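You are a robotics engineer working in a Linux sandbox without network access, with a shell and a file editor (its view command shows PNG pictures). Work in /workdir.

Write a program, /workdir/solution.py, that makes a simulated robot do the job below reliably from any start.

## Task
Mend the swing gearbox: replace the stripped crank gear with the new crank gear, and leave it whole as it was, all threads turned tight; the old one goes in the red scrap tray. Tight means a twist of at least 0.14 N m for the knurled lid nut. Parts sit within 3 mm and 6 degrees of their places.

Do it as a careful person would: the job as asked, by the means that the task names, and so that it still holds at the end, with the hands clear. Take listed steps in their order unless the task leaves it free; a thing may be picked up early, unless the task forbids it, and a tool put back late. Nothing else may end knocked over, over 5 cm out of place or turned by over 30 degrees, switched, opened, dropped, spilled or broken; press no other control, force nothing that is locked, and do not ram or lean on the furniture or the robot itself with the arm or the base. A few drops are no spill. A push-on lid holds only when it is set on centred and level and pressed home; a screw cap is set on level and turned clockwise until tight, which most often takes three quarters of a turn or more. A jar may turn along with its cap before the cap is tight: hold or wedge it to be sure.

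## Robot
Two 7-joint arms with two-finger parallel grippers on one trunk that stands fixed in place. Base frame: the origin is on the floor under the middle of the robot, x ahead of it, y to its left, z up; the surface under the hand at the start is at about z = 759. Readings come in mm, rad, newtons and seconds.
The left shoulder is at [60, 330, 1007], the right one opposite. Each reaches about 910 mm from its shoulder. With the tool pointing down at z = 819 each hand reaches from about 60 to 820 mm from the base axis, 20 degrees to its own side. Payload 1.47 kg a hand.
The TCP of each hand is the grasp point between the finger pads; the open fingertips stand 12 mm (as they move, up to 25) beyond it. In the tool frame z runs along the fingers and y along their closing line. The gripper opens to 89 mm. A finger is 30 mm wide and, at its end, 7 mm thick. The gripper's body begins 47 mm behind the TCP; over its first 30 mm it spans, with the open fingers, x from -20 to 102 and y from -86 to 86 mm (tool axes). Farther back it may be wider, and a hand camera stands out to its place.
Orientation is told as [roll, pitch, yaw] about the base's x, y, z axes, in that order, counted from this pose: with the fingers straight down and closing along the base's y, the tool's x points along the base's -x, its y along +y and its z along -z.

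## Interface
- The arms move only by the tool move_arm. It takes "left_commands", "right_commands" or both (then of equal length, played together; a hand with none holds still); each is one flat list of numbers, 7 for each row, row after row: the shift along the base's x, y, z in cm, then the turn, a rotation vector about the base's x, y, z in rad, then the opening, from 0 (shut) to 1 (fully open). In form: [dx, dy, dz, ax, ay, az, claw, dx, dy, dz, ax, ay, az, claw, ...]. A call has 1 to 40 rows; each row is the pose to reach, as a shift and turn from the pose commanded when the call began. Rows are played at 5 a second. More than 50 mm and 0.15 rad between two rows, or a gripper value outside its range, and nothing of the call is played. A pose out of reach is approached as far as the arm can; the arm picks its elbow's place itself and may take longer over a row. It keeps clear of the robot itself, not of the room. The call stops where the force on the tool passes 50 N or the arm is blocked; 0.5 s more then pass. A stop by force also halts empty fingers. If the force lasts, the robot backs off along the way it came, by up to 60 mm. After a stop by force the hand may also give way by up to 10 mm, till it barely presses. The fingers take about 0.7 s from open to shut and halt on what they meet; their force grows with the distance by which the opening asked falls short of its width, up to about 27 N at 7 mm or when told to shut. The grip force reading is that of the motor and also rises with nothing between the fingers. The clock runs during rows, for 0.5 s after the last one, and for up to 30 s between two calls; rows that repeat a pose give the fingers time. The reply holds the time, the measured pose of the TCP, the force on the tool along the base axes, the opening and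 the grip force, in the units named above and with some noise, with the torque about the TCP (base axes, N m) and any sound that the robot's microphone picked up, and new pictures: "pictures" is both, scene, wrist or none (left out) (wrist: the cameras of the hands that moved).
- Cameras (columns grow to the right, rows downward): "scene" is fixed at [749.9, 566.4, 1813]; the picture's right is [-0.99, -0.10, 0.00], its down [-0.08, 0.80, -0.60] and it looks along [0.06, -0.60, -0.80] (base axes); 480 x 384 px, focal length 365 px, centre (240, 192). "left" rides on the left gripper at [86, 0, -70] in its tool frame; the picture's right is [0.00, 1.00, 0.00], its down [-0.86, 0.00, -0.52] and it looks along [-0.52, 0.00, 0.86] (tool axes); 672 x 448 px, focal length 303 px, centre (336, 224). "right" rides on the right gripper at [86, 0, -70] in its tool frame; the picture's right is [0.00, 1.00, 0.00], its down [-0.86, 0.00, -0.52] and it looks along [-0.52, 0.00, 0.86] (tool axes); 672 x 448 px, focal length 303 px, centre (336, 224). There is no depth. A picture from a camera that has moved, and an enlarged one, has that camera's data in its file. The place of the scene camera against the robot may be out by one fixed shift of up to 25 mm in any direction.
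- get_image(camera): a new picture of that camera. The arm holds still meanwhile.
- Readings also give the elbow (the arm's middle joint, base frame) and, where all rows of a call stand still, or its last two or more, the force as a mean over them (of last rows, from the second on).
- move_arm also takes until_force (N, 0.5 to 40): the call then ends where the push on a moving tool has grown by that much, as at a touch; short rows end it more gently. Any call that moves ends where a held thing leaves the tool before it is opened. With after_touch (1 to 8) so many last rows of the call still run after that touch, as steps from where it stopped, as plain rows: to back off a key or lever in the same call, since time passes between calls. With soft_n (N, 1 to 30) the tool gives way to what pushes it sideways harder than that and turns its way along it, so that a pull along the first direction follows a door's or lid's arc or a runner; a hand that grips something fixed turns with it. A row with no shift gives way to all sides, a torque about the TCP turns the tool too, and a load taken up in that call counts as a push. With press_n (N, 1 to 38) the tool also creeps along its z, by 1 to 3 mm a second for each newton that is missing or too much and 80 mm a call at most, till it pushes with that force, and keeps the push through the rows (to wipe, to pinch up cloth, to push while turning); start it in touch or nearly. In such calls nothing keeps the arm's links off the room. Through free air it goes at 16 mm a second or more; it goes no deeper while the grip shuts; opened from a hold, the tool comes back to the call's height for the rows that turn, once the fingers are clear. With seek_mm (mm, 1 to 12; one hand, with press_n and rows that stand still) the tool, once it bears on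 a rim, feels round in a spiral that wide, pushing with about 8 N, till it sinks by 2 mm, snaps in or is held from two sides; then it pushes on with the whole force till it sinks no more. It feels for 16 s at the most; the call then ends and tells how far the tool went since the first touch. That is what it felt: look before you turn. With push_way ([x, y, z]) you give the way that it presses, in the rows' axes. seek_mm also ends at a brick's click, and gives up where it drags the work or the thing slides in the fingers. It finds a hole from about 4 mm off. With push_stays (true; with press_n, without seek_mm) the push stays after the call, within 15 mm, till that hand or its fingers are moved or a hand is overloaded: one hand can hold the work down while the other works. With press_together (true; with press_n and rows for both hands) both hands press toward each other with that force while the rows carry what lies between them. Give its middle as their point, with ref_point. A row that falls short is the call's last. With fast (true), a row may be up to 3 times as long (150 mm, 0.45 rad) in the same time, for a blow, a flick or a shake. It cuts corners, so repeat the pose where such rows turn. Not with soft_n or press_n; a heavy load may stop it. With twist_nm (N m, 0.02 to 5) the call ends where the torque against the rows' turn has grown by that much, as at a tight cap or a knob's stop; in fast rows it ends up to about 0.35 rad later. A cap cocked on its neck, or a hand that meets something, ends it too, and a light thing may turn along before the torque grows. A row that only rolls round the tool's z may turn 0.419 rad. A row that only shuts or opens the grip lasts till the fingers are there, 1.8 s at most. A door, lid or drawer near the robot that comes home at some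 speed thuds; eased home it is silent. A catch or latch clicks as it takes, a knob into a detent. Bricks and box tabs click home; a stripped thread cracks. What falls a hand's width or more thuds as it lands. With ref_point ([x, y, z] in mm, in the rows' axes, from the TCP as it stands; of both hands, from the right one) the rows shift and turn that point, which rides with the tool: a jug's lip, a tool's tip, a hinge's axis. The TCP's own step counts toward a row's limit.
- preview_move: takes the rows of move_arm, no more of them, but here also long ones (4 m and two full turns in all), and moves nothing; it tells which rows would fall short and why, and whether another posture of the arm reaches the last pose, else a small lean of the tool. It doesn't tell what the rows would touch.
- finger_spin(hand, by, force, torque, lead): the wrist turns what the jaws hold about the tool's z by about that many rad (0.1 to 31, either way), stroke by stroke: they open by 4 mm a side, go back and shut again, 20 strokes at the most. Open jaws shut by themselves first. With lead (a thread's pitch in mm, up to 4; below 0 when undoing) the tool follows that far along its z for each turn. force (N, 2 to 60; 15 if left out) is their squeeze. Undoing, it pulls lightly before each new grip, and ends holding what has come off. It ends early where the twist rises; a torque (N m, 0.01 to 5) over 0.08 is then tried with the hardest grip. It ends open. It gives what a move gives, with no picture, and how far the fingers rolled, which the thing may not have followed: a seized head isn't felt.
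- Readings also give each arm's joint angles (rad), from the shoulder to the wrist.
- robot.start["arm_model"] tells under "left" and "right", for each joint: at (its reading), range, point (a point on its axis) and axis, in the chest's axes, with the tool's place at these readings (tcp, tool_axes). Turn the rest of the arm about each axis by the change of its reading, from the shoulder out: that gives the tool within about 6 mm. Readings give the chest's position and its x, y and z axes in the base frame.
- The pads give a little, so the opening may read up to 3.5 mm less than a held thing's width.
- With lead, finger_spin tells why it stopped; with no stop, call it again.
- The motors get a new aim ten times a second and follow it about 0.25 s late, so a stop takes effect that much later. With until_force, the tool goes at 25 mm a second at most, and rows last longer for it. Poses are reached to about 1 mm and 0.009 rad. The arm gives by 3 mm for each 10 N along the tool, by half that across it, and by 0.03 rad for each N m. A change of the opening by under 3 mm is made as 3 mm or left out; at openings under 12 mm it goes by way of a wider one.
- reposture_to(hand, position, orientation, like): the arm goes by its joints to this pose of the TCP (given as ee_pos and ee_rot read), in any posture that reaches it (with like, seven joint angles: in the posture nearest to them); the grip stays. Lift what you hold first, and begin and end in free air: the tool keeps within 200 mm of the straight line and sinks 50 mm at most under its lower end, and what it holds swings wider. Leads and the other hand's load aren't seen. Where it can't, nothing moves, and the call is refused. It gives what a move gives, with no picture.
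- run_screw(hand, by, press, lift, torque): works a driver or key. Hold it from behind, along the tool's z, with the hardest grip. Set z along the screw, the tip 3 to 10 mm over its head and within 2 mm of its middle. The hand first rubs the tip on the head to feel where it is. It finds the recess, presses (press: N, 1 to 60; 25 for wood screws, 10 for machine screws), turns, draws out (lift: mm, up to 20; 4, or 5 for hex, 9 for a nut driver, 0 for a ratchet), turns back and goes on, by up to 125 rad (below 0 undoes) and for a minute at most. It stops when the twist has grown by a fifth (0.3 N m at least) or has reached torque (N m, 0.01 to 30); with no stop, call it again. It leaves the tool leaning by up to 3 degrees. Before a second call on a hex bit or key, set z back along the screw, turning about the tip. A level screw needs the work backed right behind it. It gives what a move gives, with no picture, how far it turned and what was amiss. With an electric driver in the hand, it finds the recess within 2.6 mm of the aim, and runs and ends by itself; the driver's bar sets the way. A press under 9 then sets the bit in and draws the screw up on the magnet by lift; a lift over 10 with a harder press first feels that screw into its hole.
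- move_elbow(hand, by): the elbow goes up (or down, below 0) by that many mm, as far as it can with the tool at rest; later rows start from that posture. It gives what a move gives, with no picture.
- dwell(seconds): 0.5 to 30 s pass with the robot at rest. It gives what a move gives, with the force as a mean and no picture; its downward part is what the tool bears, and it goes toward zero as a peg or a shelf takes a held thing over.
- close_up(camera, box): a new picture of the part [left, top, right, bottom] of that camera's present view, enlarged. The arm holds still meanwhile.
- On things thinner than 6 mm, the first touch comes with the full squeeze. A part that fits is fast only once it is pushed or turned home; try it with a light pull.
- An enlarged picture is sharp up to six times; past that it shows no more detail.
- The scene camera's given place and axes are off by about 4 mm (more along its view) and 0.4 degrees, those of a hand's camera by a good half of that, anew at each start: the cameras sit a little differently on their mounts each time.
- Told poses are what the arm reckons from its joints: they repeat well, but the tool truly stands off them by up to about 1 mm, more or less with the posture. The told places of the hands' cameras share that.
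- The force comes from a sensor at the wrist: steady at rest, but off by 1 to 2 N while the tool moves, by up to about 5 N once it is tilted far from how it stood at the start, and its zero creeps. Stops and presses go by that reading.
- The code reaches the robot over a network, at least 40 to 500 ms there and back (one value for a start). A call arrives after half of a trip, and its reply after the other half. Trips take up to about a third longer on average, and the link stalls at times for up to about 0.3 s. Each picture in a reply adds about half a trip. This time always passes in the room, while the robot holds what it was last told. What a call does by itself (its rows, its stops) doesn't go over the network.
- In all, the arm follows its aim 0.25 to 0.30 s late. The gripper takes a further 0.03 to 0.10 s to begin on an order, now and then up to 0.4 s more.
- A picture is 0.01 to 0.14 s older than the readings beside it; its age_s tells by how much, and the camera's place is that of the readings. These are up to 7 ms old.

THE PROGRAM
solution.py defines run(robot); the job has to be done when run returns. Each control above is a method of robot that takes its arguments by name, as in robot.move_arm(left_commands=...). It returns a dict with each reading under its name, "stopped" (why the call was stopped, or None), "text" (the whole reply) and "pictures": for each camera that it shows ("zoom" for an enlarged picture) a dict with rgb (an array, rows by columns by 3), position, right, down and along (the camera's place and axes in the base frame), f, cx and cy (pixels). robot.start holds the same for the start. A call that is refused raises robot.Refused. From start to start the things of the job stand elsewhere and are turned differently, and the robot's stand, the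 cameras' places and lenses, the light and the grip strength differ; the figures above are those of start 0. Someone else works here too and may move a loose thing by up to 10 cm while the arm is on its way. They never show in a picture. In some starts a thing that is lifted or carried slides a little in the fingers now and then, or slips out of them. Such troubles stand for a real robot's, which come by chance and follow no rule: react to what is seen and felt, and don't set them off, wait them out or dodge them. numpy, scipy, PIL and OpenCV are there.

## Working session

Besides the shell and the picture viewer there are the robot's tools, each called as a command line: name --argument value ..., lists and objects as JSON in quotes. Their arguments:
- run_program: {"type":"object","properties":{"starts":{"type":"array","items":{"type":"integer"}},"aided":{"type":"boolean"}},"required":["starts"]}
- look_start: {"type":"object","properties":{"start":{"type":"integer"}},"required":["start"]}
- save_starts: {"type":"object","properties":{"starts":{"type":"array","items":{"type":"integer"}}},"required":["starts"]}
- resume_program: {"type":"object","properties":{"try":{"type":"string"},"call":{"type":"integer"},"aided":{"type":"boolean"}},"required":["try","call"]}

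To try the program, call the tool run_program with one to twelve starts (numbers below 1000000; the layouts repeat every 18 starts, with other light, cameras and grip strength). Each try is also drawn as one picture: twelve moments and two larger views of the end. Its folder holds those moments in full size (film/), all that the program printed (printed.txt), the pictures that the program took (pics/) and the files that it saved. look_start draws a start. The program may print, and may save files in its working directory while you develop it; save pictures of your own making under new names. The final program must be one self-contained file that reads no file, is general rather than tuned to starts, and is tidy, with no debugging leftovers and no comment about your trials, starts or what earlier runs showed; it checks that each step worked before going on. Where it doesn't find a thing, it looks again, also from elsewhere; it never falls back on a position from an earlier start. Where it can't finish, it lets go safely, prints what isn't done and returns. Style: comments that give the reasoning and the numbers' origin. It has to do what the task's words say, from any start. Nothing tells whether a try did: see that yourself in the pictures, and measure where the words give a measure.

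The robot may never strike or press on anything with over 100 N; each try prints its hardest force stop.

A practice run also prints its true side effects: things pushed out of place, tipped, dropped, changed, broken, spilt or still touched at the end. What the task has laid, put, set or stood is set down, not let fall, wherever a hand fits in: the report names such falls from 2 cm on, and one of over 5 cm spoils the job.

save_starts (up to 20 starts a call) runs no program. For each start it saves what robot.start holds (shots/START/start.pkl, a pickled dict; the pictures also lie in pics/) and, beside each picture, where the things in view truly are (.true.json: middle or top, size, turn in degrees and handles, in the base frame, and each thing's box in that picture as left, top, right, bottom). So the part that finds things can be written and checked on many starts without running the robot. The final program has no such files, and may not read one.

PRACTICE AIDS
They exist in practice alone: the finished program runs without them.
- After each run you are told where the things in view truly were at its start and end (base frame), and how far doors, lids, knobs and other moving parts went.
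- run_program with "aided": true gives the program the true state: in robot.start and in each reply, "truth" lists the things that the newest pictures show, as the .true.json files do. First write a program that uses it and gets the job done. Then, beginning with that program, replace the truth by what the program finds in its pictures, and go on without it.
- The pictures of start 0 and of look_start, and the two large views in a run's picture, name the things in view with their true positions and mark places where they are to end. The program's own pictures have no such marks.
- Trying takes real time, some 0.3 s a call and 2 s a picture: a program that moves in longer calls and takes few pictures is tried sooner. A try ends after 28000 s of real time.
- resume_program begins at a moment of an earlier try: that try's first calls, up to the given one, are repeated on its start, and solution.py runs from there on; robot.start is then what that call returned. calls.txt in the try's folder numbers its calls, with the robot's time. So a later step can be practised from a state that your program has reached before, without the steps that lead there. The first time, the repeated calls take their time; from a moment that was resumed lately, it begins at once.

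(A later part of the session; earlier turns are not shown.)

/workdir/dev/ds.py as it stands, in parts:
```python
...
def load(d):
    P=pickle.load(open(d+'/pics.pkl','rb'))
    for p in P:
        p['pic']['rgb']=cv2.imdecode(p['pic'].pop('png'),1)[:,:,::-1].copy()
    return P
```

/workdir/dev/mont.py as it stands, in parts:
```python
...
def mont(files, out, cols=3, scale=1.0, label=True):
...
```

View /workdir/v/a.png

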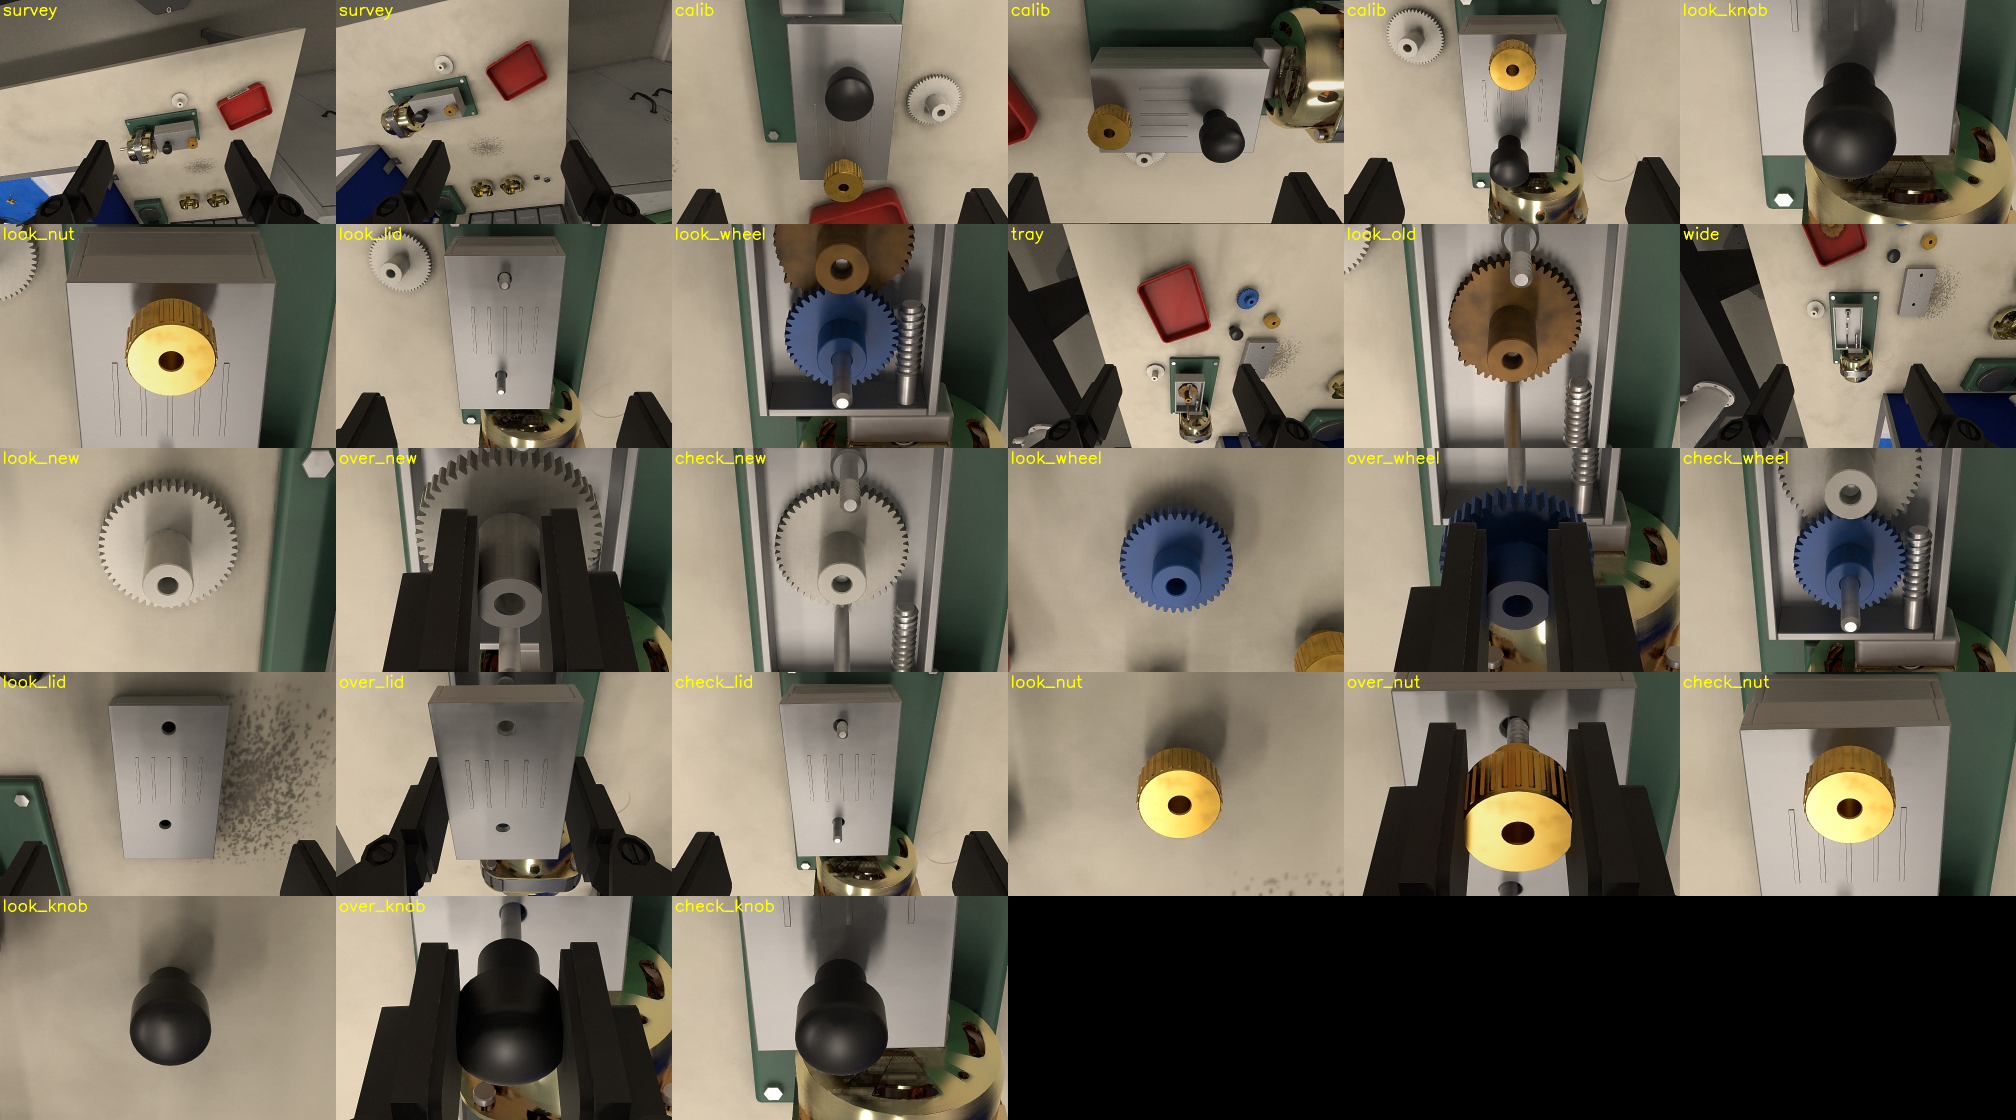

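```bash
cd /workdir && ls -la . dev v runs | head -120 && cat dev/aided.py
```

```text
.:
total 44
drwxr-xr-x  8 agent agent 4096 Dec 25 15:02 .
drwxr-xr-x 22 root  root  4096 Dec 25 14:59 ..
drwxr-xr-x  2 agent agent 4096 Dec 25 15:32 dev
drwxr-xr-x  2 agent agent 4096 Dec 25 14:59 pics
drwxr-xr-x 29 agent agent 4096 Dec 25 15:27 runs
drwxr-xr-x 20 agent agent 4096 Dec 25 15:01 shots
-rw-r--r--  1 agent agent 8348 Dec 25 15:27 solution.py
drwxr-xr-x  3 agent agent 4096 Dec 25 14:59 start0
drwxr-xr-x  2 agent agent 4096 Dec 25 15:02 v

dev:
total 36
drwxr-xr-x 2 agent agent 4096 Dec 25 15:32 .
drwxr-xr-x 8 agent agent 4096 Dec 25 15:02 ..
-rw-r--r-- 1 agent agent 8348 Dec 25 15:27 aided.py
-rw-r--r-- 1 agent agent  201 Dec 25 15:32 ds.py
-rw-r--r-- 1 agent agent 1206 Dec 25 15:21 e1.py
-rw-r--r-- 1 agent agent 2907 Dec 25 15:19 lib0.py
-rw-r--r-- 1 agent agent  763 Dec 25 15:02 mont.py

runs:
total 116
drwxr-xr-x 29 agent agent 4096 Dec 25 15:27 .
drwxr-xr-x  8 agent agent 4096 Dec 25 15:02 ..
drwxr-xr-x  4 agent agent 4096 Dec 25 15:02 002_start0
drwxr-xr-x  4 agent agent 4096 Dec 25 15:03 003_start0
drwxr-xr-x  4 agent agent 4096 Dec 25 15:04 004_start0
drwxr-xr-x  4 agent agent 4096 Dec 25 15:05 005_start0
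drwxr-xr-x  4 agent agent 4096 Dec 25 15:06 006_start0
drwxr-xr-x  4 agent agent 4096 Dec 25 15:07 007_start0
drwxr-xr-x  4 agent agent 4096 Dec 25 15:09 008_start0
drwxr-xr-x  4 agent agent 4096 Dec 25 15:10 009_start0
drwxr-xr-x  4 agent agent 4096 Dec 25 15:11 010_start0
drwxr-xr-x  4 agent agent 4096 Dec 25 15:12 011_start0
drwxr-xr-x  4 agent agent 4096 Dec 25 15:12 012_start0
drwxr-xr-x  4 agent agent 4096 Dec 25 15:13 013_start0
drwxr-xr-x  4 agent agent 4096 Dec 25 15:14 014_start0
drwxr-xr-x  4 agent agent 4096 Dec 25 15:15 015_start0
drwxr-xr-x  4 agent agent 4096 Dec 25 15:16 016_start0
drwxr-xr-x  4 agent agent 4096 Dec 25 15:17 017_start0
drwxr-xr-x  4 agent agent 4096 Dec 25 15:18 018_start0
drwxr-xr-x  4 agent agent 4096 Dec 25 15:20 019_start0
drwxr-xr-x  4 agent agent 4096 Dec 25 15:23 020_start0
drwxr-xr-x  4 agent agent 4096 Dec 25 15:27 021_start0
drwxr-xr-x  4 agent agent 4096 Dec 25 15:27 021_start2
drwxr-xr-x  4 agent agent 4096 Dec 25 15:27 021_start4
drwxr-xr-x  4 agent agent 4096 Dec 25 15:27 021_start5
drwxr-xr-x  4 agent agent 4096 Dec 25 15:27 022_start0
drwxr-xr-x  4 agent agent 4096 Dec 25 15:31 022_start2
drwxr-xr-x  4 agent agent 4096 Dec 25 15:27 022_start4
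drwxr-xr-x  4 agent agent 4096 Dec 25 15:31 022_start5

v:
total 7688
drwxr-xr-x 2 agent agent    4096 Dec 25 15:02 .
drwxr-xr-x 8 agent agent    4096 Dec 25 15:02 ..
-rw-r--r-- 1 agent agent 2774433 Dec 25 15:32 a.png
-rw-r--r-- 1 agent agent 2768889 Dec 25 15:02 b.png
-rw-r--r-- 1 agent agent 2318143 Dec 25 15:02 c.png
import numpy as np, cv2, pickle, time
from scipy.spatial.transform import Rotation as Rot
np.set_printoptions(suppress=True,precision=2,linewidth=200)
PI=np.pi
def log(*a):
    with open('log.txt','a') as f: print(*a,file=f)
class Lost(Exception): pass
class Arm:
    def __init__(s,robot,side):
        s.robot,s.side=robot,side; s.sign=1 if side=='left' else -1
        s.shoulder=np.array([60,330*s.sign]); s.take(robot.start); s.sync(); s.claw=1.0; s.held=None; s.n=0
    def take(s,r):
        s.r=r; s.pos=np.array(r[s.side+'_ee_pos']); s.rot=Rot.from_euler('xyz',r[s.side+'_ee_rot']); s.width=r[s.side+'_width']; s.force=np.array(r[s.side+'_ft_force'])
    def az(s,p): d=np.array(p[:2])-s.shoulder; return np.arctan2(d[1],d[0])
    def sync(s):
        s.aim=s.pos.copy(); s.aimR=s.rot
        y=s.rot.as_euler('xyz')[2]; g=s.az(s.pos)+s.sign*(PI+s.r[s.side+'_joint angles'][6])
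        s.yaw=y+2*PI*np.round((g-y)/2/PI)
    def near_yaw(s,y,p): return y+2*PI*np.round((s.az(p)+s.sign*PI-y)/2/PI)
    def go(s,p=None,yaw=None,w=None,step=45,hold=0,**k):
        p=s.aim if p is None else np.array(p,float); yaw=s.yaw if yaw is None else yaw
        if abs(yaw-s.yaw)>2.8:
            s.go((p+s.aim)/2,(yaw+s.yaw)/2,w,step); 
            return s.go(p,yaw,w,step,hold,**k)
        if w is not None: s.claw=min(1,w/88.7)
        R=Rot.from_euler('z',yaw); d=p-s.aim; rv=(R*s.aimR.inv()).as_rotvec()
        n=int(max(1,np.ceil(np.linalg.norm(d)/step),np.ceil(np.linalg.norm(rv)/0.145)))
        rows=[]
        for i in list(range(1,n+1))+[n]*hold: rows+=list(d*i/n/10)+list(rv*i/n)+[s.claw]
        s.take(s.robot.move_arm(**{s.side+'_commands':[float(x) for x in rows]},**k))
        s.aim,s.aimR,s.yaw=p,R,yaw
        if s.r['stopped'] or 'out of reach' in s.r['text'] or 'press_n' in k or 'soft_n' in k: s.sync()
        s.show(str(k or ''))
        if s.held and s.width<5: s.held=None; raise Lost()
    def show(s,tag=''):
        l=s.r;h=s.side
        extra=[x.split(';')[0][:110] for x in l['text'].split('\n') if not x.startswith(('left_','right_','chest','clock','left joints','right joints'))]
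        log('t',l['clock'],h[0],s.pos,round(s.yaw,3),l[h+'_ee_rot'][:2],'F',s.force,'w',s.width,tag,extra or '')
    def fine(s,p):
        s.go(p,hold=1)
        e=np.array(p)-s.pos
        if np.abs(e).max()>0.6: s.go(s.aim+0.7*e,hold=1)
    def pic(s,tag,P=None,zoom=4):
        if P is None:
            r=s.robot.get_image(camera=s.side); p=r['pictures'][s.side]
        else:
            T=s.rot.as_matrix()@np.diag([-1.,1,-1]); c=s.pos+T@[86,0,-70]; d=T.T@(np.array(P)-c)
            z=d@[-.5165,0,.8563]; u=336+303.2*d[1]/z; v=224+303.2*(d@[-.8563,0,-.5165])/z
            a,b=336/zoom,224/zoom; u=np.clip(u,a,672-a); v=np.clip(v,b,448-b)
            r=s.robot.close_up(camera=s.side,box=[int(u-a),int(v-b),int(u-a)+int(2*a),int(v-b)+int(2*b)]); p=r['pictures']['zoom']
        TR.update({o['name']:o for o in r.get('truth') or []})
        q=dict(p); q['png']=cv2.imencode('.jpg',q.pop('rgb')[:,:,::-1],[1,97])[1]
        PICS.append(dict(tag=tag,side=s.side,pic=q,pos=s.pos,rot=s.r[s.side+'_ee_rot'],width=s.width,truth=r.get('truth'),clock=s.r['clock']))
        return p
    def spin(s,**k):
        s.take(s.robot.finger_spin(hand=s.side,**k)); s.sync(); s.show('spin'); s.claw=0 if s.width<23 else s.width/88.7
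TR={}; PICS=[]
NAMES=dict(knob='swing knob',nut='knurled lid nut',lid='gearbox lid',wheel='worm wheel',old='stripped crank gear',new='new crank gear')
GRIP=dict(knob=(35,40),nut=(32,36),lid=(26,72),wheel=(42.5,28),old=(38,28),new=(38,28))
H=dict(knob=28,nut=20,lid=16,wheel=26,old=26,new=26)
SEAT=dict(knob=(21,-2,74),nut=(-37,0,72),lid=(0,0,56),wheel=(21,-2,40),old=(-6,-2,40),new=(-6,-2,40))
TIP=dict(knob=87,nut=81,lid=75,wheel=87,new=61)
def foot(n):
    o=TR[NAMES[n]]; return np.array([*o['centre'][:2],o['centre'][2]-H[n]/2])
def run(robot):
    try: job(robot)
    finally: pickle.dump(PICS,open('pics.pkl','wb'))
def job(robot):
    TR.update({o['name']:o for o in robot.start['truth']})
    arms=[Arm(robot,'left'),Arm(robot,'right')]
    G=foot('lid')-[0,0,56]; gam=np.radians(TR['gearbox lid']['yaw']); z0=G[2]
    W=lambda q: G+Rot.from_euler('z',gam).apply(q)
    tray=np.array(TR['swing scrap']['top'])
    pts=[W(SEAT['knob']),W(SEAT['nut']),foot('new'),tray]
    a=min(arms,key=lambda a:max(np.linalg.norm(p[:2]-a.shoulder) for p in pts)); b=[x for x in arms if x is not a][0]
    b.go([250,b.sign*420,1100],b.yaw,hold=1)
    psi=a.near_yaw(gam,G); Z=z0+140
    for dy in (-90,90):
        d=np.array([np.cos(a.az(G)),np.sin(a.az(G)),0]); n=np.array([-d[1],d[0],0])
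        a.go(G-d*130+n*dy+[0,0,270],a.az(G)+a.sign*0.5,hold=2); a.pic('survey')
    for k in (2,1,0):
        a.go(W([-10,0,150]),psi-a.sign*k*PI/2,hold=2); a.pic('calib',W([0,0,72]),2)
    taken=[(foot('new')[:2],25),(tray[:2],72)]+[(W([u,10,0])[:2],62) for u in (-20,20,60,100)]
    def spot(r):
        best=None
        for u in range(-200,60,10):
            for v in range(-110,200,10):
                p=W([u,v,0])
                if np.linalg.norm(p[:2]-a.shoulder)>690 or any(np.linalg.norm(p[:2]-c)<r+q+28 for c,q in taken): continue
                if abs(v)<125 and u>-110: continue
                c=np.hypot(u,v)
                if best is None or c<best[0]: best=(c,p)
        taken.append((best[1][:2],r)); return best[1]
    def inhand(n,tag):
        a.pic(tag+'_'+n,a.pos-[0,0,GRIP[n][0]-H[n]/2],1.7 if n=='lid' else 4)
        o=TR[NAMES[n]]; off=foot(n)-a.pos
        log('INHAND',n,tag,Rot.from_euler('z',-a.yaw).apply(off+[0,0,GRIP[n][0]]),'tilt',o['tilt'])
        return off
    def pick(n,f):
        for i in range(3):
            a.go([a.aim[0],a.aim[1],Z]); a.go([f[0],f[1],Z],psi,w=88.7,hold=1)
            a.go([f[0],f[1],min(Z,f[2]+GRIP[n][0]+55)],hold=1); a.pic('look_'+n,f+[0,0,H[n]/2],2 if n=='lid' else 4)
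            g=foot(n)
            if np.linalg.norm(g-f)<6: break
            log('MOVED',n,f,g); f=g
        f=foot(n)
        if TR[NAMES[n]]['tilt']>4: log('TIPPED',TR[NAMES[n]]); raise SystemExit
        a.go(f+[0,0,GRIP[n][0]+35],w=GRIP[n][1],hold=2); a.fine(f+[0,0,GRIP[n][0]])
        if n=='nut' and f[2]>z0+50:
            for i in range(4):
                a.spin(by=-30,lead=-0.8,force=30)
                if a.r['stopped']: break
        else: a.go(w=0,hold=4)
        a.held=n; inhand(n,'grip')
        if f[2]>z0+30: a.go(a.aim+[0,0,TIP.get(n,61)+8+z0-f[2]],step=6)
        a.go([a.aim[0],a.aim[1],Z]); 
    def put(n,p):
        a.go([p[0],p[1],Z],psi,hold=1); off=inhand(n,'carry')
        a.go(p-off+[0,0,12]); a.go(a.aim-[0,0,18],step=2,until_force=3); inhand(n,'down')
        a.held=None; a.go(w=GRIP[n][1],hold=2); a.go([a.aim[0],a.aim[1],Z])
    def fit(n):
        s=W(SEAT[n]); a.go([s[0],s[1],Z],psi,hold=1); off=inhand(n,'carry')
        a.fine(np.array([s[0],s[1],z0+TIP[n]+4])-off); off=inhand(n,'over')
        a.fine(np.array([s[0],s[1],z0+TIP[n]+4])-off)
        a.go(a.aim-[0,0,TIP[n]+4+z0-s[2]+3],step=2,until_force=3)
        if n!='nut' or a.pos[2]+off[2]>s[2]+5: a.go(hold=2,press_n=15 if n=='knob' else 6,seek_mm=3)
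        if n=='nut':
            a.held=None
            for i in range(4):
                a.spin(by=30,lead=0.8,force=25,torque=0.22)
                if a.r['stopped']: break
        inhand(n,'seated'); log('SEAT',n,foot(n)-s)
        a.held=None; a.go(w=GRIP[n][1],hold=2); a.go([a.aim[0],a.aim[1],Z]); a.go(yaw=psi,w=88.7,hold=2); a.pic('check_'+n,s+[0,0,H[n]/2],2 if n=='lid' else 4)
    def retry(n,f,then):
        for i in range(3):
            try: pick(n,f); then(); return
            except Lost:
                log('LOST',n,a.pos); a.go(a.aim+[0,0,40],w=88.7,hold=3); a.pic('lost_'+n); log('  NOW',TR[NAMES[n]]); f=foot(n)
    lidspot=spot(45); park={}
    for n in ('knob','nut','lid','wheel','old'):
        park[n]=tray if n=='old' else lidspot if n=='lid' else spot(15)
        if n=='old':
            a.go([tray[0],tray[1],Z+40],w=88.7,hold=1); a.pic('tray'); t=np.array(TR['swing scrap']['top'])
            if np.linalg.norm(t-tray)>3: log('MOVED tray',tray,t)
            park[n]=t
        retry(n,W(SEAT[n]),lambda:put(n,park[n]))
    park['new']=foot('new')
    a.go(W([-60,0,250]),w=88.7,hold=2); a.pic('wide')
    for n in ('new','wheel','lid','nut','knob'): retry(n,park[n],lambda:fit(n))
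    log('DONE')
```

```bash
cd /workdir && cat dev/ds.py dev/mont.py; cat runs/022_start2/log.txt | head -150
```

```text
import pickle, cv2, numpy as np, glob
def load(d):
    P=pickle.load(open(d+'/pics.pkl','rb'))
    for p in P:
        p['pic']['rgb']=cv2.imdecode(p['pic'].pop('png'),1)[:,:,::-1].copy()
    return P
import sys, cv2, numpy as np
def mont(files, out, cols=3, scale=1.0, label=True):
    ims=[cv2.imread(f) if isinstance(f,str) else f for f in files]
    h=max(i.shape[0] for i in ims); w=max(i.shape[1] for i in ims)
    rows=(len(ims)+cols-1)//cols
    M=np.zeros((rows*h,cols*w,3),np.uint8)
    for k,i in enumerate(ims):
        i=i.copy()
        if label and isinstance(files[k],str): cv2.putText(i,files[k][-34:],(4,16),0,0.5,(0,255,255),1)
        M[(k//cols)*h:(k//cols)*h+i.shape[0],(k%cols)*w:(k%cols)*w+i.shape[1]]=i
    if scale!=1: M=cv2.resize(M,None,fx=scale,fy=scale,interpolation=cv2.INTER_AREA if scale<1 else cv2.INTER_CUBIC)
    cv2.imwrite(out,M)
if __name__=='__main__':
    mont(sys.argv[4:],sys.argv[1],int(sys.argv[2]),float(sys.argv[3]))
t 2.2 r [ 249.7 -420.2 1100.1] -0.002 [0.0, -0.002] F [ 0.1  0.1 -0.1] w 88.8  
t 4.2 l [ 351.7  -28.6 1028.9] -0.191 [-0.005, 0.002] F [0.2 0.1 0.1] w 88.8  
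t 6.2 l [ 467.5  110.8 1029.1] -0.191 [0.002, 0.003] F [ 0.3  0.2 -0.1] w 88.8  
t 9.9 l [510.1 -31.9 909.4] 1.571 [-0.002, 0.003] F [ 0.  -0.1  0.1] w 88.8  
t 13.3 l [509.8 -31.5 909. ] 3.142 [0.0, 0.003] F [-0.1  0.2  0. ] w 88.8  
t 16.6 l [509.6 -32.  908.8] 4.712 [0.003, 0.002] F [0.  0.  0.1] w 88.8  
t 17.6 l [510.2 -31.8 899.5] 4.712 [0.003, 0.002] F [ 0.1  0.1 -0.1] w 88.8  
t 18.8 l [507.7 -62.7 899.3] 4.712 [0.002, 0.002] F [0.1 0.2 0. ] w 88.8  
t 19.8 l [507.8 -62.6 899.3] 4.712 [0.002, 0.002] F [-0.2  0.1  0.2] w 88.8  
t 21.1 l [507.9 -63.  903.8] 4.712 [0.002, 0.002] F [-0.1  0.1 -0.3] w 40.4  
t 22.1 l [507.8 -62.8 867.4] 4.712 [0.0, 0.004] F [ 0.1 -0.1 -0.2] w 40.0  
t 23.1 l [508.2 -63.  868.8] 4.712 [0.002, 0.002] F [0.4 0.2 0. ] w 40.4  
t 25.2 l [507.3 -62.9 869. ] 4.712 [0.0, 0.004] F [-2.4  0.8  0.6] w 22.0  
INHAND knob grip [ 0.1  0.7 -1. ] tilt 0
t 26.9 l [507.8 -63.1 889.7] 4.712 [0.002, 0.002] F [ 0.   0.3 -0.1] w 22.0  ['heard: pop']
t 27.7 l [508.1 -62.8 899.5] 4.712 [0.002, 0.004] F [ 0.4  0.  -0.1] w 22.0  
t 29.5 l [590.1  88.8 898.7] 4.712 [0.002, 0.002] F [ 0.   0.  -0.2] w 22.0  
INHAND knob carry [-0.2  0.9 -0.7] tilt 0
t 30.8 l [588.9  88.8 807.1] 4.712 [0.002, 0.0] F [ 0.1  0.3 -0.2] w 22.0  
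t 33.2 l [589.6  87.6 794.4] 4.712 [0.002, 0.002] F [0.  0.2 0.5] w 22.0 {'until_force': 3} ['stopped in row 9 (left hand): the force on the tool changed by as much as was asked']
INHAND knob down [-0.4  0.4 -0.4] tilt 0
t 34.6 l [589.7  87.6 794.4] 4.712 [0.002, 0.002] F [0.2 0.1 0.1] w 40.0  
t 35.8 l [588.8  87.5 899.4] 4.712 [0.002, 0.002] F [ 0.1 -0.1  0.1] w 40.0  
t 36.7 l [589.   88.  899.1] 4.712 [0.002, 0.002] F [ 0.3 -0.2  0. ] w 40.0  
t 38.2 l [509.3  -4.8 899.1] 4.712 [0.0, 0.001] F [0.1 0.3 0.1] w 88.8  
t 39.2 l [509.5  -4.8 899.1] 4.712 [0.0, 0.001] F [-0.1  0.1  0.2] w 88.8  
t 40.6 l [509.4  -4.9 897.7] 4.712 [0.002, 0.0] F [0.1 0.4 0.2] w 36.0  
t 41.6 l [509.4  -4.2 862.5] 4.712 [0.0, 0.002] F [-0.1  0.   0.1] w 36.0  
t 42.6 l [509.7  -5.2 863.7] 4.712 [0.001, 0.0] F [ 0.   0.3 -0.2] w 36.0  
t 115.5 l [509.3  -5.2 866.9] 5.705 [0.009, -0.009] F [-0.1  0.2 -0.2] w 32.4 spin ['fingers rolled: -16.755', 'strokes: 6']
t 158.7 l [508.9  -4.9 874. ] 5.655 [0.014, -0.01] F [-0.1  0.1 -0.5] w 21.2 spin ['fingers rolled: -9.425', 'strokes: 4', 'stopped: it has come off its thread and is still held']
INHAND nut grip [ 0.95  0.57 -3.  ] tilt 1
t 160.1 l [508.9  -4.2 890.6] 5.655 [-0.002, -0.004] F [ 0.   0.  -0.6] w 21.2  
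t 160.9 l [509.2  -4.6 899.1] 5.655 [-0.002, -0.004] F [-0.4  0.1 -0.2] w 21.2  
t 163.1 l [650.3 108.9 899.1] 4.712 [0.002, -0.005] F [-0.2  0.6 -0.3] w 21.2  
INHAND nut carry [-0.1  0.7 -2.1] tilt 1
t 164.6 l [649.4 108.2 804.4] 4.712 [0.002, 0.002] F [-0.1  0.4 -0.7] w 21.2  
t 166.9 l [649.9 108.1 793.6] 4.716 [0.002, 0.002] F [0.2 0.1 0.3] w 21.2 {'until_force': 3} ['stopped in row 9 (left hand): the force on the tool changed by as much as was asked']
INHAND nut down [-0.9  1.1 -2.6] tilt 1
t 168.3 l [649.9 108.1 793.6] 4.716 [0.002, 0.002] F [-0.1  0.2 -0.1] w 36.4  
t 169.5 l [649.2 108.6 898.4] 4.716 [-0.002, -0.004] F [-0.3  0.5 -0.4] w 36.4  
t 170.3 l [649.6 108.5 898.8] 4.716 [-0.002, -0.005] F [-0.4  0.2  0.1] w 36.4  
t 172.3 l [509.8 -42.2 898.5] 4.712 [-0.002, -0.004] F [ 0.1  0.5 -0.2] w 88.4  
t 173.3 l [509.7 -42.1 895.6] 4.712 [-0.002, -0.005] F [-0.2  0.3  0.2] w 88.4  
t 174.7 l [509.1 -41.7 875.8] 4.712 [-0.002, -0.005] F [0.  0.4 0. ] w 72.4  
t 175.7 l [509.6 -41.5 840.7] 4.712 [-0.002, -0.004] F [-0.1  0.3  0. ] w 72.4  
t 177.5 l [509.3 -41.9 841.2] 4.712 [-0.004, -0.005] F [0.  0.1 0.1] w 56.0  
INHAND lid grip [ 0.1  0.7 -0.2] tilt 0
t 179.2 l [509.6 -42.2 867.9] 4.712 [-0.002, -0.005] F [ 0.   0.4 -0.6] w 56.0  
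t 180.2 l [509.6 -42.1 899.9] 4.712 [-0.002, -0.005] F [-0.7  0.1 -0.8] w 56.0  
t 181.8 l [649.4  18.1 898.4] 4.712 [-0.004, -0.004] F [-0.1  0.1 -1.1] w 56.0  
INHAND lid carry [ 0.1  0.6 -0.4] tilt 0
t 183.3 l [648.8  18.2 796.8] 4.712 [-0.004, -0.003] F [-0.3  0.3 -1. ] w 56.0  
t 185.7 l [649.4  18.3 785.2] 4.71 [-0.004, -0.005] F [0.  0.2 0.3] w 56.0 {'until_force': 3} ['stopped in row 9 (left hand): the force on the tool changed by as much as was asked']
INHAND lid down [ 0.3  0.6 -0.2] tilt 0
t 187.0 l [649.3  18.3 785.2] 4.71 [0.004, 0.0] F [-0.2  0.2 -0.3] w 72.4  
t 189.0 l [649.4  18.3 898.1] 4.71 [0.004, 0.0] F [ 0.   0.1 -0.2] w 72.4  
t 190.6 l [649.4  18.2 898.5] 4.71 [0.004, 0.0] F [-0.3  0.1 -0.1] w 72.4  
t 192.3 l [507.2 -63.7 898.9] 4.712 [0.005, 0.0] F [-0.2  0.3 -0.1] w 88.8  
t 193.3 l [507.4 -63.3 896.2] 4.712 [0.004, 0.0] F [-0.1  0.3  0.2] w 88.8  
t 194.7 l [507.8 -63.3 876.1] 4.712 [0.002, 0.004] F [0.1 0.2 0. ] w 27.6  
t 195.7 l [507.5 -62.5 840.3] 4.712 [0.002, 0.005] F [-0.4  0.3 -0.5] w 27.6  
t 196.7 l [508.3 -64.1 842. ] 4.712 [0.002, 0.004] F [ 0.   0.1 -0.2] w 27.6  
t 198.6 l [507.5 -63.8 841.8] 4.712 [0.0, 0.005] F [-2.7  0.7  0.2] w 12.8  
INHAND wheel grip [-0.8  0.5 -0.3] tilt 1
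t 201.3 l [507.5 -63.6 897.5] 4.712 [0.002, 0.004] F [ 0.2  0.  -0.7] w 12.8  
t 202.1 l [508.1 -63.5 898.7] 4.712 [0.002, 0.004] F [ 0.1  0.1 -0.4] w 12.8  
t 204.1 l [599.2 148.2 898.8] 4.712 [0.002, 0.002] F [-0.1  0.4 -0.3] w 12.8  
INHAND wheel carry [-0.8  0.8 -0.3] tilt 0
t 205.4 l [598.4 146.9 813.1] 4.712 [0.002, 0.002] F [-0.2  0.3 -0.2] w 12.8  
t 207.7 l [598.9 146.7 802. ] 4.716 [0.002, 0.002] F [-0.1  0.3  0.1] w 12.8 {'until_force': 3} ['stopped in row 8 (left hand): the force on the tool changed by as much as was asked']
INHAND wheel down [-1.3  1.1 -0.5] tilt 0
t 209.1 l [598.9 146.7 802. ] 4.716 [0.002, 0.002] F [ 0.   0.  -0.1] w 28.4  
t 210.4 l [598.7 147.1 899.5] 4.716 [0.003, 0.002] F [-0.1  0.4 -0.2] w 28.4  
t 211.9 l [483.7 135.1 938.5] 4.716 [0.0, 0.0] F [ 0.1  0.  -0.2] w 88.8  
t 213.0 l [484.2 135.3 899. ] 4.716 [-0.002, 0.0] F [0.  0.2 0. ] w 88.8  
t 214.7 l [507.9 -35.9 899. ] 4.712 [0.0, 0.002] F [ 0.   0.3 -0.1] w 88.8  
t 215.7 l [508.1 -35.7 891.7] 4.712 [-0.002, 0.002] F [0.1 0.4 0.1] w 88.8  
t 217.1 l [507.9 -35.5 871.8] 4.712 [0.0, 0.002] F [ 0.   0.1 -0.1] w 27.6  
t 218.1 l [508.1 -35.1 836.8] 4.712 [0.0, 0.002] F [-0.2  0.2  0. ] w 27.6  
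t 219.1 l [507.7 -36.8 836.8] 4.712 [0.0, 0.002] F [0.  0.3 0.1] w 27.6  
t 220.9 l [507.5 -36.9 836.9] 4.712 [0.0, 0.002] F [-0.8  0.1  0.4] w 12.8  
INHAND old grip [-0.9  0.5  0.1] tilt 1
t 222.6 l [507.8 -36.2 866.4] 4.712 [0.0, 0.002] F [ 0.   0.1 -0.3] w 12.8  
t 223.6 l [507.6 -36.2 899.6] 4.712 [0.0, 0.0] F [0.1 0.  0.4] w 12.8  
t 225.2 l [483.8 135.6 898.8] 4.712 [0.0, 0.0] F [ 0.   0.2 -0.1] w 12.8  
INHAND old carry [-0.4  1.2  0.2] tilt 0
t 226.4 l [483.3 134.9 813.5] 4.712 [0.0, 0.0] F [0.3 0.1 0.1] w 12.8  
t 228.6 l [482.5 135.  800.9] 4.711 [0.0, 0.0] F [-0.3  0.2  0.5] w 12.8 {'until_force': 3} ['stopped in row 8 (left hand): the force on the tool changed by as much as was asked']
INHAND old down [-1.   1.5  0.1] tilt 0
t 230.1 l [482.5 135.  800.9] 4.711 [0.0, 0.0] F [-0.1  0.1  0.1] w 28.4  
t 231.4 l [482.3 135.1 898.8] 4.711 [0.0, 0.0] F [-0.5  0.6 -0.5] w 28.4  
t 233.2 l [ 509.7   18.  1008.9] 4.711 [0.002, -0.002] F [-0.1  0.1  0.1] w 88.8  
t 234.5 l [510.1  17.8 900.1] 4.711 [0.0, 0.0] F [-0.5  0.5  0.6] w 88.8  
t 235.7 l [438.9 -19.  899.1] 4.712 [0.002, 0.0] F [-0.2  0.1  0. ] w 88.8  
t 236.9 l [439.4 -18.8 851.6] 4.712 [0.0, 0.0] F [ 0.2 -0.1 -0.1] w 88.8  
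t 238.2 l [439.4 -18.6 831.6] 4.712 [0.0, 0.002] F [0.1 0.3 0. ] w 27.6  
t 239.3 l [438.8 -19.  797.1] 4.712 [0.0, 0.002] F [-0.2  0.2 -0.2] w 27.6  
t 241.1 l [438.8 -18.9 797.1] 4.712 [0.0, 0.002] F [-0.1  0.   0. ] w 13.2  
INHAND new grip [ 0.1  1.2 -0.1] tilt 0
t 242.4 l [438.7 -18.8 899.5] 4.712 [0.0, 0.002] F [-0.3  0.2 -0.1] w 13.2  
t 243.6 l [507.9 -35.8 898.5] 4.712 [0.0, 0.002] F [-0.1  0.3 -0.2] w 13.2  
INHAND new carry [0.2 1.1 0.5] tilt 0
t 244.8 l [507.  -35.9 861.3] 4.712 [0.0, 0.002] F [0.1 0.2 0.2] w 13.2  
INHAND new over [ 0.1  1.  -0.3] tilt 0
t 245.9 l [507.1 -36.  862.6] 4.712 [0.0, 0.002] F [-0.1  0.1  0. ] w 13.2  
t 249.5 l [507.3 -36.3 837.2] 4.712 [0.0, 0.002] F [0.  0.2 0.6] w 13.2 {'until_force': 3} ['stopped in row 14 (left hand): the force on the tool changed by as much as was asked']
t 259.2 l [507.2 -35.8 836.8] 4.723 [-0.002, -0.003] F [-0.4 -0.1  0.5] w 13.2 {'press_n': 6, 'seek_mm': 3} ['the left tool went since the first touch: [-0.1, 0.6, -0.3]', 'stopped in row 3 (left hand): it sank and bears again, or is held from two sides']
INHAND new seated [0.21 0.8  0.2 ] tilt 0
SEAT new [0. 0. 0.]
t 260.6 l [507.2 -35.7 836.7] 4.723 [-0.002, -0.003] F [-0.3  0.  -0.2] w 28.4  
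t 261.7 l [508.  -35.3 898.9] 4.723 [0.002, -0.002] F [-0.1  0.4  0.3] w 28.4  
t 262.9 l [507.5 -35.5 898.9] 4.712 [0.0, -0.002] F [ 0.   0.2 -0.1] w 88.8  
t 263.9 l [507.5 -35.5 898.8] 4.712 [0.0, -0.002] F [ 0.1  0.3 -0.1] w 88.8  
t 265.7 l [600.4 148.8 898.9] 4.712 [0.0, -0.004] F [-0.2  0.1  0.1] w 88.8  
t 266.7 l [599.6 148.4 856.3] 4.712 [-0.002, -0.002] F [-0.3  0.   0.3] w 88.8  
t 268.1 l [599.8 148.5 836.1] 4.712 [-0.002, -0.002] F [0.1 0.1 0. ] w 27.6  
t 269.1 l [600.4 148.2 801.1] 4.712 [-0.002, 0.0] F [0.  0.  0.1] w 27.6  
t 270.9 l [600.4 148.1 801.1] 4.712 [-0.002, 0.0] F [-0.1  0.1  0.1] w 12.8  
INHAND wheel grip [0.1 0.6 0.4] tilt 0
t 272.2 l [599.6 148.2 898.6] 4.712 [-0.004, 0.0] F [-0.7  0.4  0.1] w 12.8  
t 274.4 l [508.4 -63.1 898.6] 4.712 [-0.002, 0.0] F [ 0.   0.3 -0.1] w 12.8  
INHAND wheel carry [0.9 0.6 0.9] tilt 0
t 275.5 l [508.  -61.7 891.7] 4.712 [-0.002, 0.0] F [-0.2  0.1  0. ] w 12.8  
t 276.5 l [507.1 -62.5 891.8] 4.712 [-0.002, 0.0] F [-0.1  0.1 -0.3] w 12.8  
INHAND wheel over [0.5 0.9 0.7] tilt 0
t 277.6 l [507.2 -62.5 891.8] 4.712 [-0.002, 0.0] F [-0.2 -0.1 -0.1] w 12.8  
t 283.8 l [507.3 -62.5 840.9] 4.708 [-0.002, 0.0] F [-0.2  0.1  0.6] w 12.8 {'until_force': 3} ['stopped in row 27 (left hand): the force on the tool changed by as much as was asked']
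t 289.4 l [506.5 -62.1 840.9] 4.71 [0.016, -0.01] F [ 1.1 -0.5  0.5] w 12.8 {'press_n': 6, 'seek_mm': 3} ['the left tool went since the first touch: [-0.9, 0.5, 0.0]', 'stopped in row 3 (left hand): it sank and bears again, or is held from two sides']
INHAND wheel seated [0.9 1.5 0.6] tilt 1
SEAT wheel [0. 0. 0.]
t 290.8 l [506.5 -62.  840.8] 4.71 [0.0, 0.0] F [0.  0.5 0.1] w 28.4  
t 291.8 l [505.7 -61.4 899. ] 4.71 [0.0, 0.0] F [-0.2  0.5 -0.2] w 28.4  
t 292.9 l [506.5 -62.1 898.9] 4.712 [0.0, 0.0] F [0.1 0.2 0. ] w 88.8  
t 293.9 l [506.5 -62.1 898.9] 4.712 [0.0, 0.0] F [0.1 0.  0. ] w 88.8  
t 295.5 l [649.8  18.5 898.7] 4.712 [-0.002, 0.0] F [ 0.  -0.1 -0.2] w 88.8  
t 296.7 l [649.5  17.9 839.5] 4.712 [-0.002, 0.0] F [ 0.   0.3 -0.1] w 88.8  
t 298.1 l [649.6  18.2 819.9] 4.712 [-0.002, 0.0] F [ 0.1  0.2 -0.2] w 72.0  
t 299.2 l [649.4  18.2 785.3] 4.712 [-0.002, 0.0] F [-0.1  0.2  0.1] w 72.0  
t 300.2 l [650.5  18.6 784.4] 4.712 [-0.002, 0.0] F [0.1 0.2 0.1] w 72.0  
t 302.3 l [650.5  18.6 784.6] 4.712 [0.0, 0.0] F [0.2 0.1 0.1] w 56.0  
INHAND lid grip [0.6 0.5 0.4] tilt 0
t 304.4 l [650.   18.7 897.1] 4.712 [-0.001, 0.0] F [-0.4  0.2 -0.6] w 56.0  
t 306.8 l [510.9 -42.  899.6] 4.712 [0.0, 0.0] F [ 0.1  0.3 -0.8] w 56.0  
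INHAND lid carry [1.  1.1 0.4] tilt 0
t 307.9 l [508.9 -40.4 863.1] 4.712 [-0.001, 0.0] F [-0.1  0.  -0.4] w 56.0  
t 308.9 l [509.4 -41.7 864.3] 4.712 [0.0, 0.0] F [-0.1  0.1 -0.7] w 56.0  
INHAND lid over [0.3 0.6 0.7] tilt 0
t 310.1 l [509.3 -41.6 863.9] 4.712 [0.0, 0.0] F [-0.2  0.3 -0.6] w 56.0  
t 311.1 l [509.3 -41.3 863.4] 4.712 [0.0, 0.0] F [-0.1  0.2 -0.7] w 56.0  
```

```bash
cd /workdir && cat > /tmp/m.py <<'E'
import sys; sys.path.insert(0,'dev')
from ds import *; from mont import mont
P=load('runs/022_start2')
print([p['tag'] for p in P])
ims=[]
for p in P[:20]:
    im=p['pic']['rgb'][:,:,::-1].copy(); cv2.putText(im,p['tag'],(4,20),0,0.7,(0,0,255),2); ims.append(im)
mont(ims,'v/a.png',4,0.7)
E
python /tmp/m.py
```

```text
['survey', 'survey', 'calib', 'calib', 'calib', 'look_knob', 'grip_knob', 'carry_knob', 'down_knob', 'look_nut', 'grip_nut', 'carry_nut', 'down_nut', 'look_lid', 'grip_lid', 'carry_lid', 'down_lid', 'look_wheel', 'grip_wheel', 'carry_wheel', 'down_wheel', 'tray', 'look_old', 'grip_old', 'carry_old', 'down_old', 'wide', 'look_new', 'grip_new', 'carry_new', 'over_new', 'seated_new', 'check_new', 'look_wheel', 'grip_wheel', 'carry_wheel', 'over_wheel', 'seated_wheel', 'check_wheel', 'look_lid', 'grip_lid', 'carry_lid', 'over_lid', 'seated_lid', 'check_lid', 'look_nut', 'grip_nut', 'carry_nut', 'over_nut', 'seated_nut', 'check_nut', 'look_knob', 'grip_knob', 'carry_knob', 'over_knob', 'seated_knob', 'check_knob']
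```

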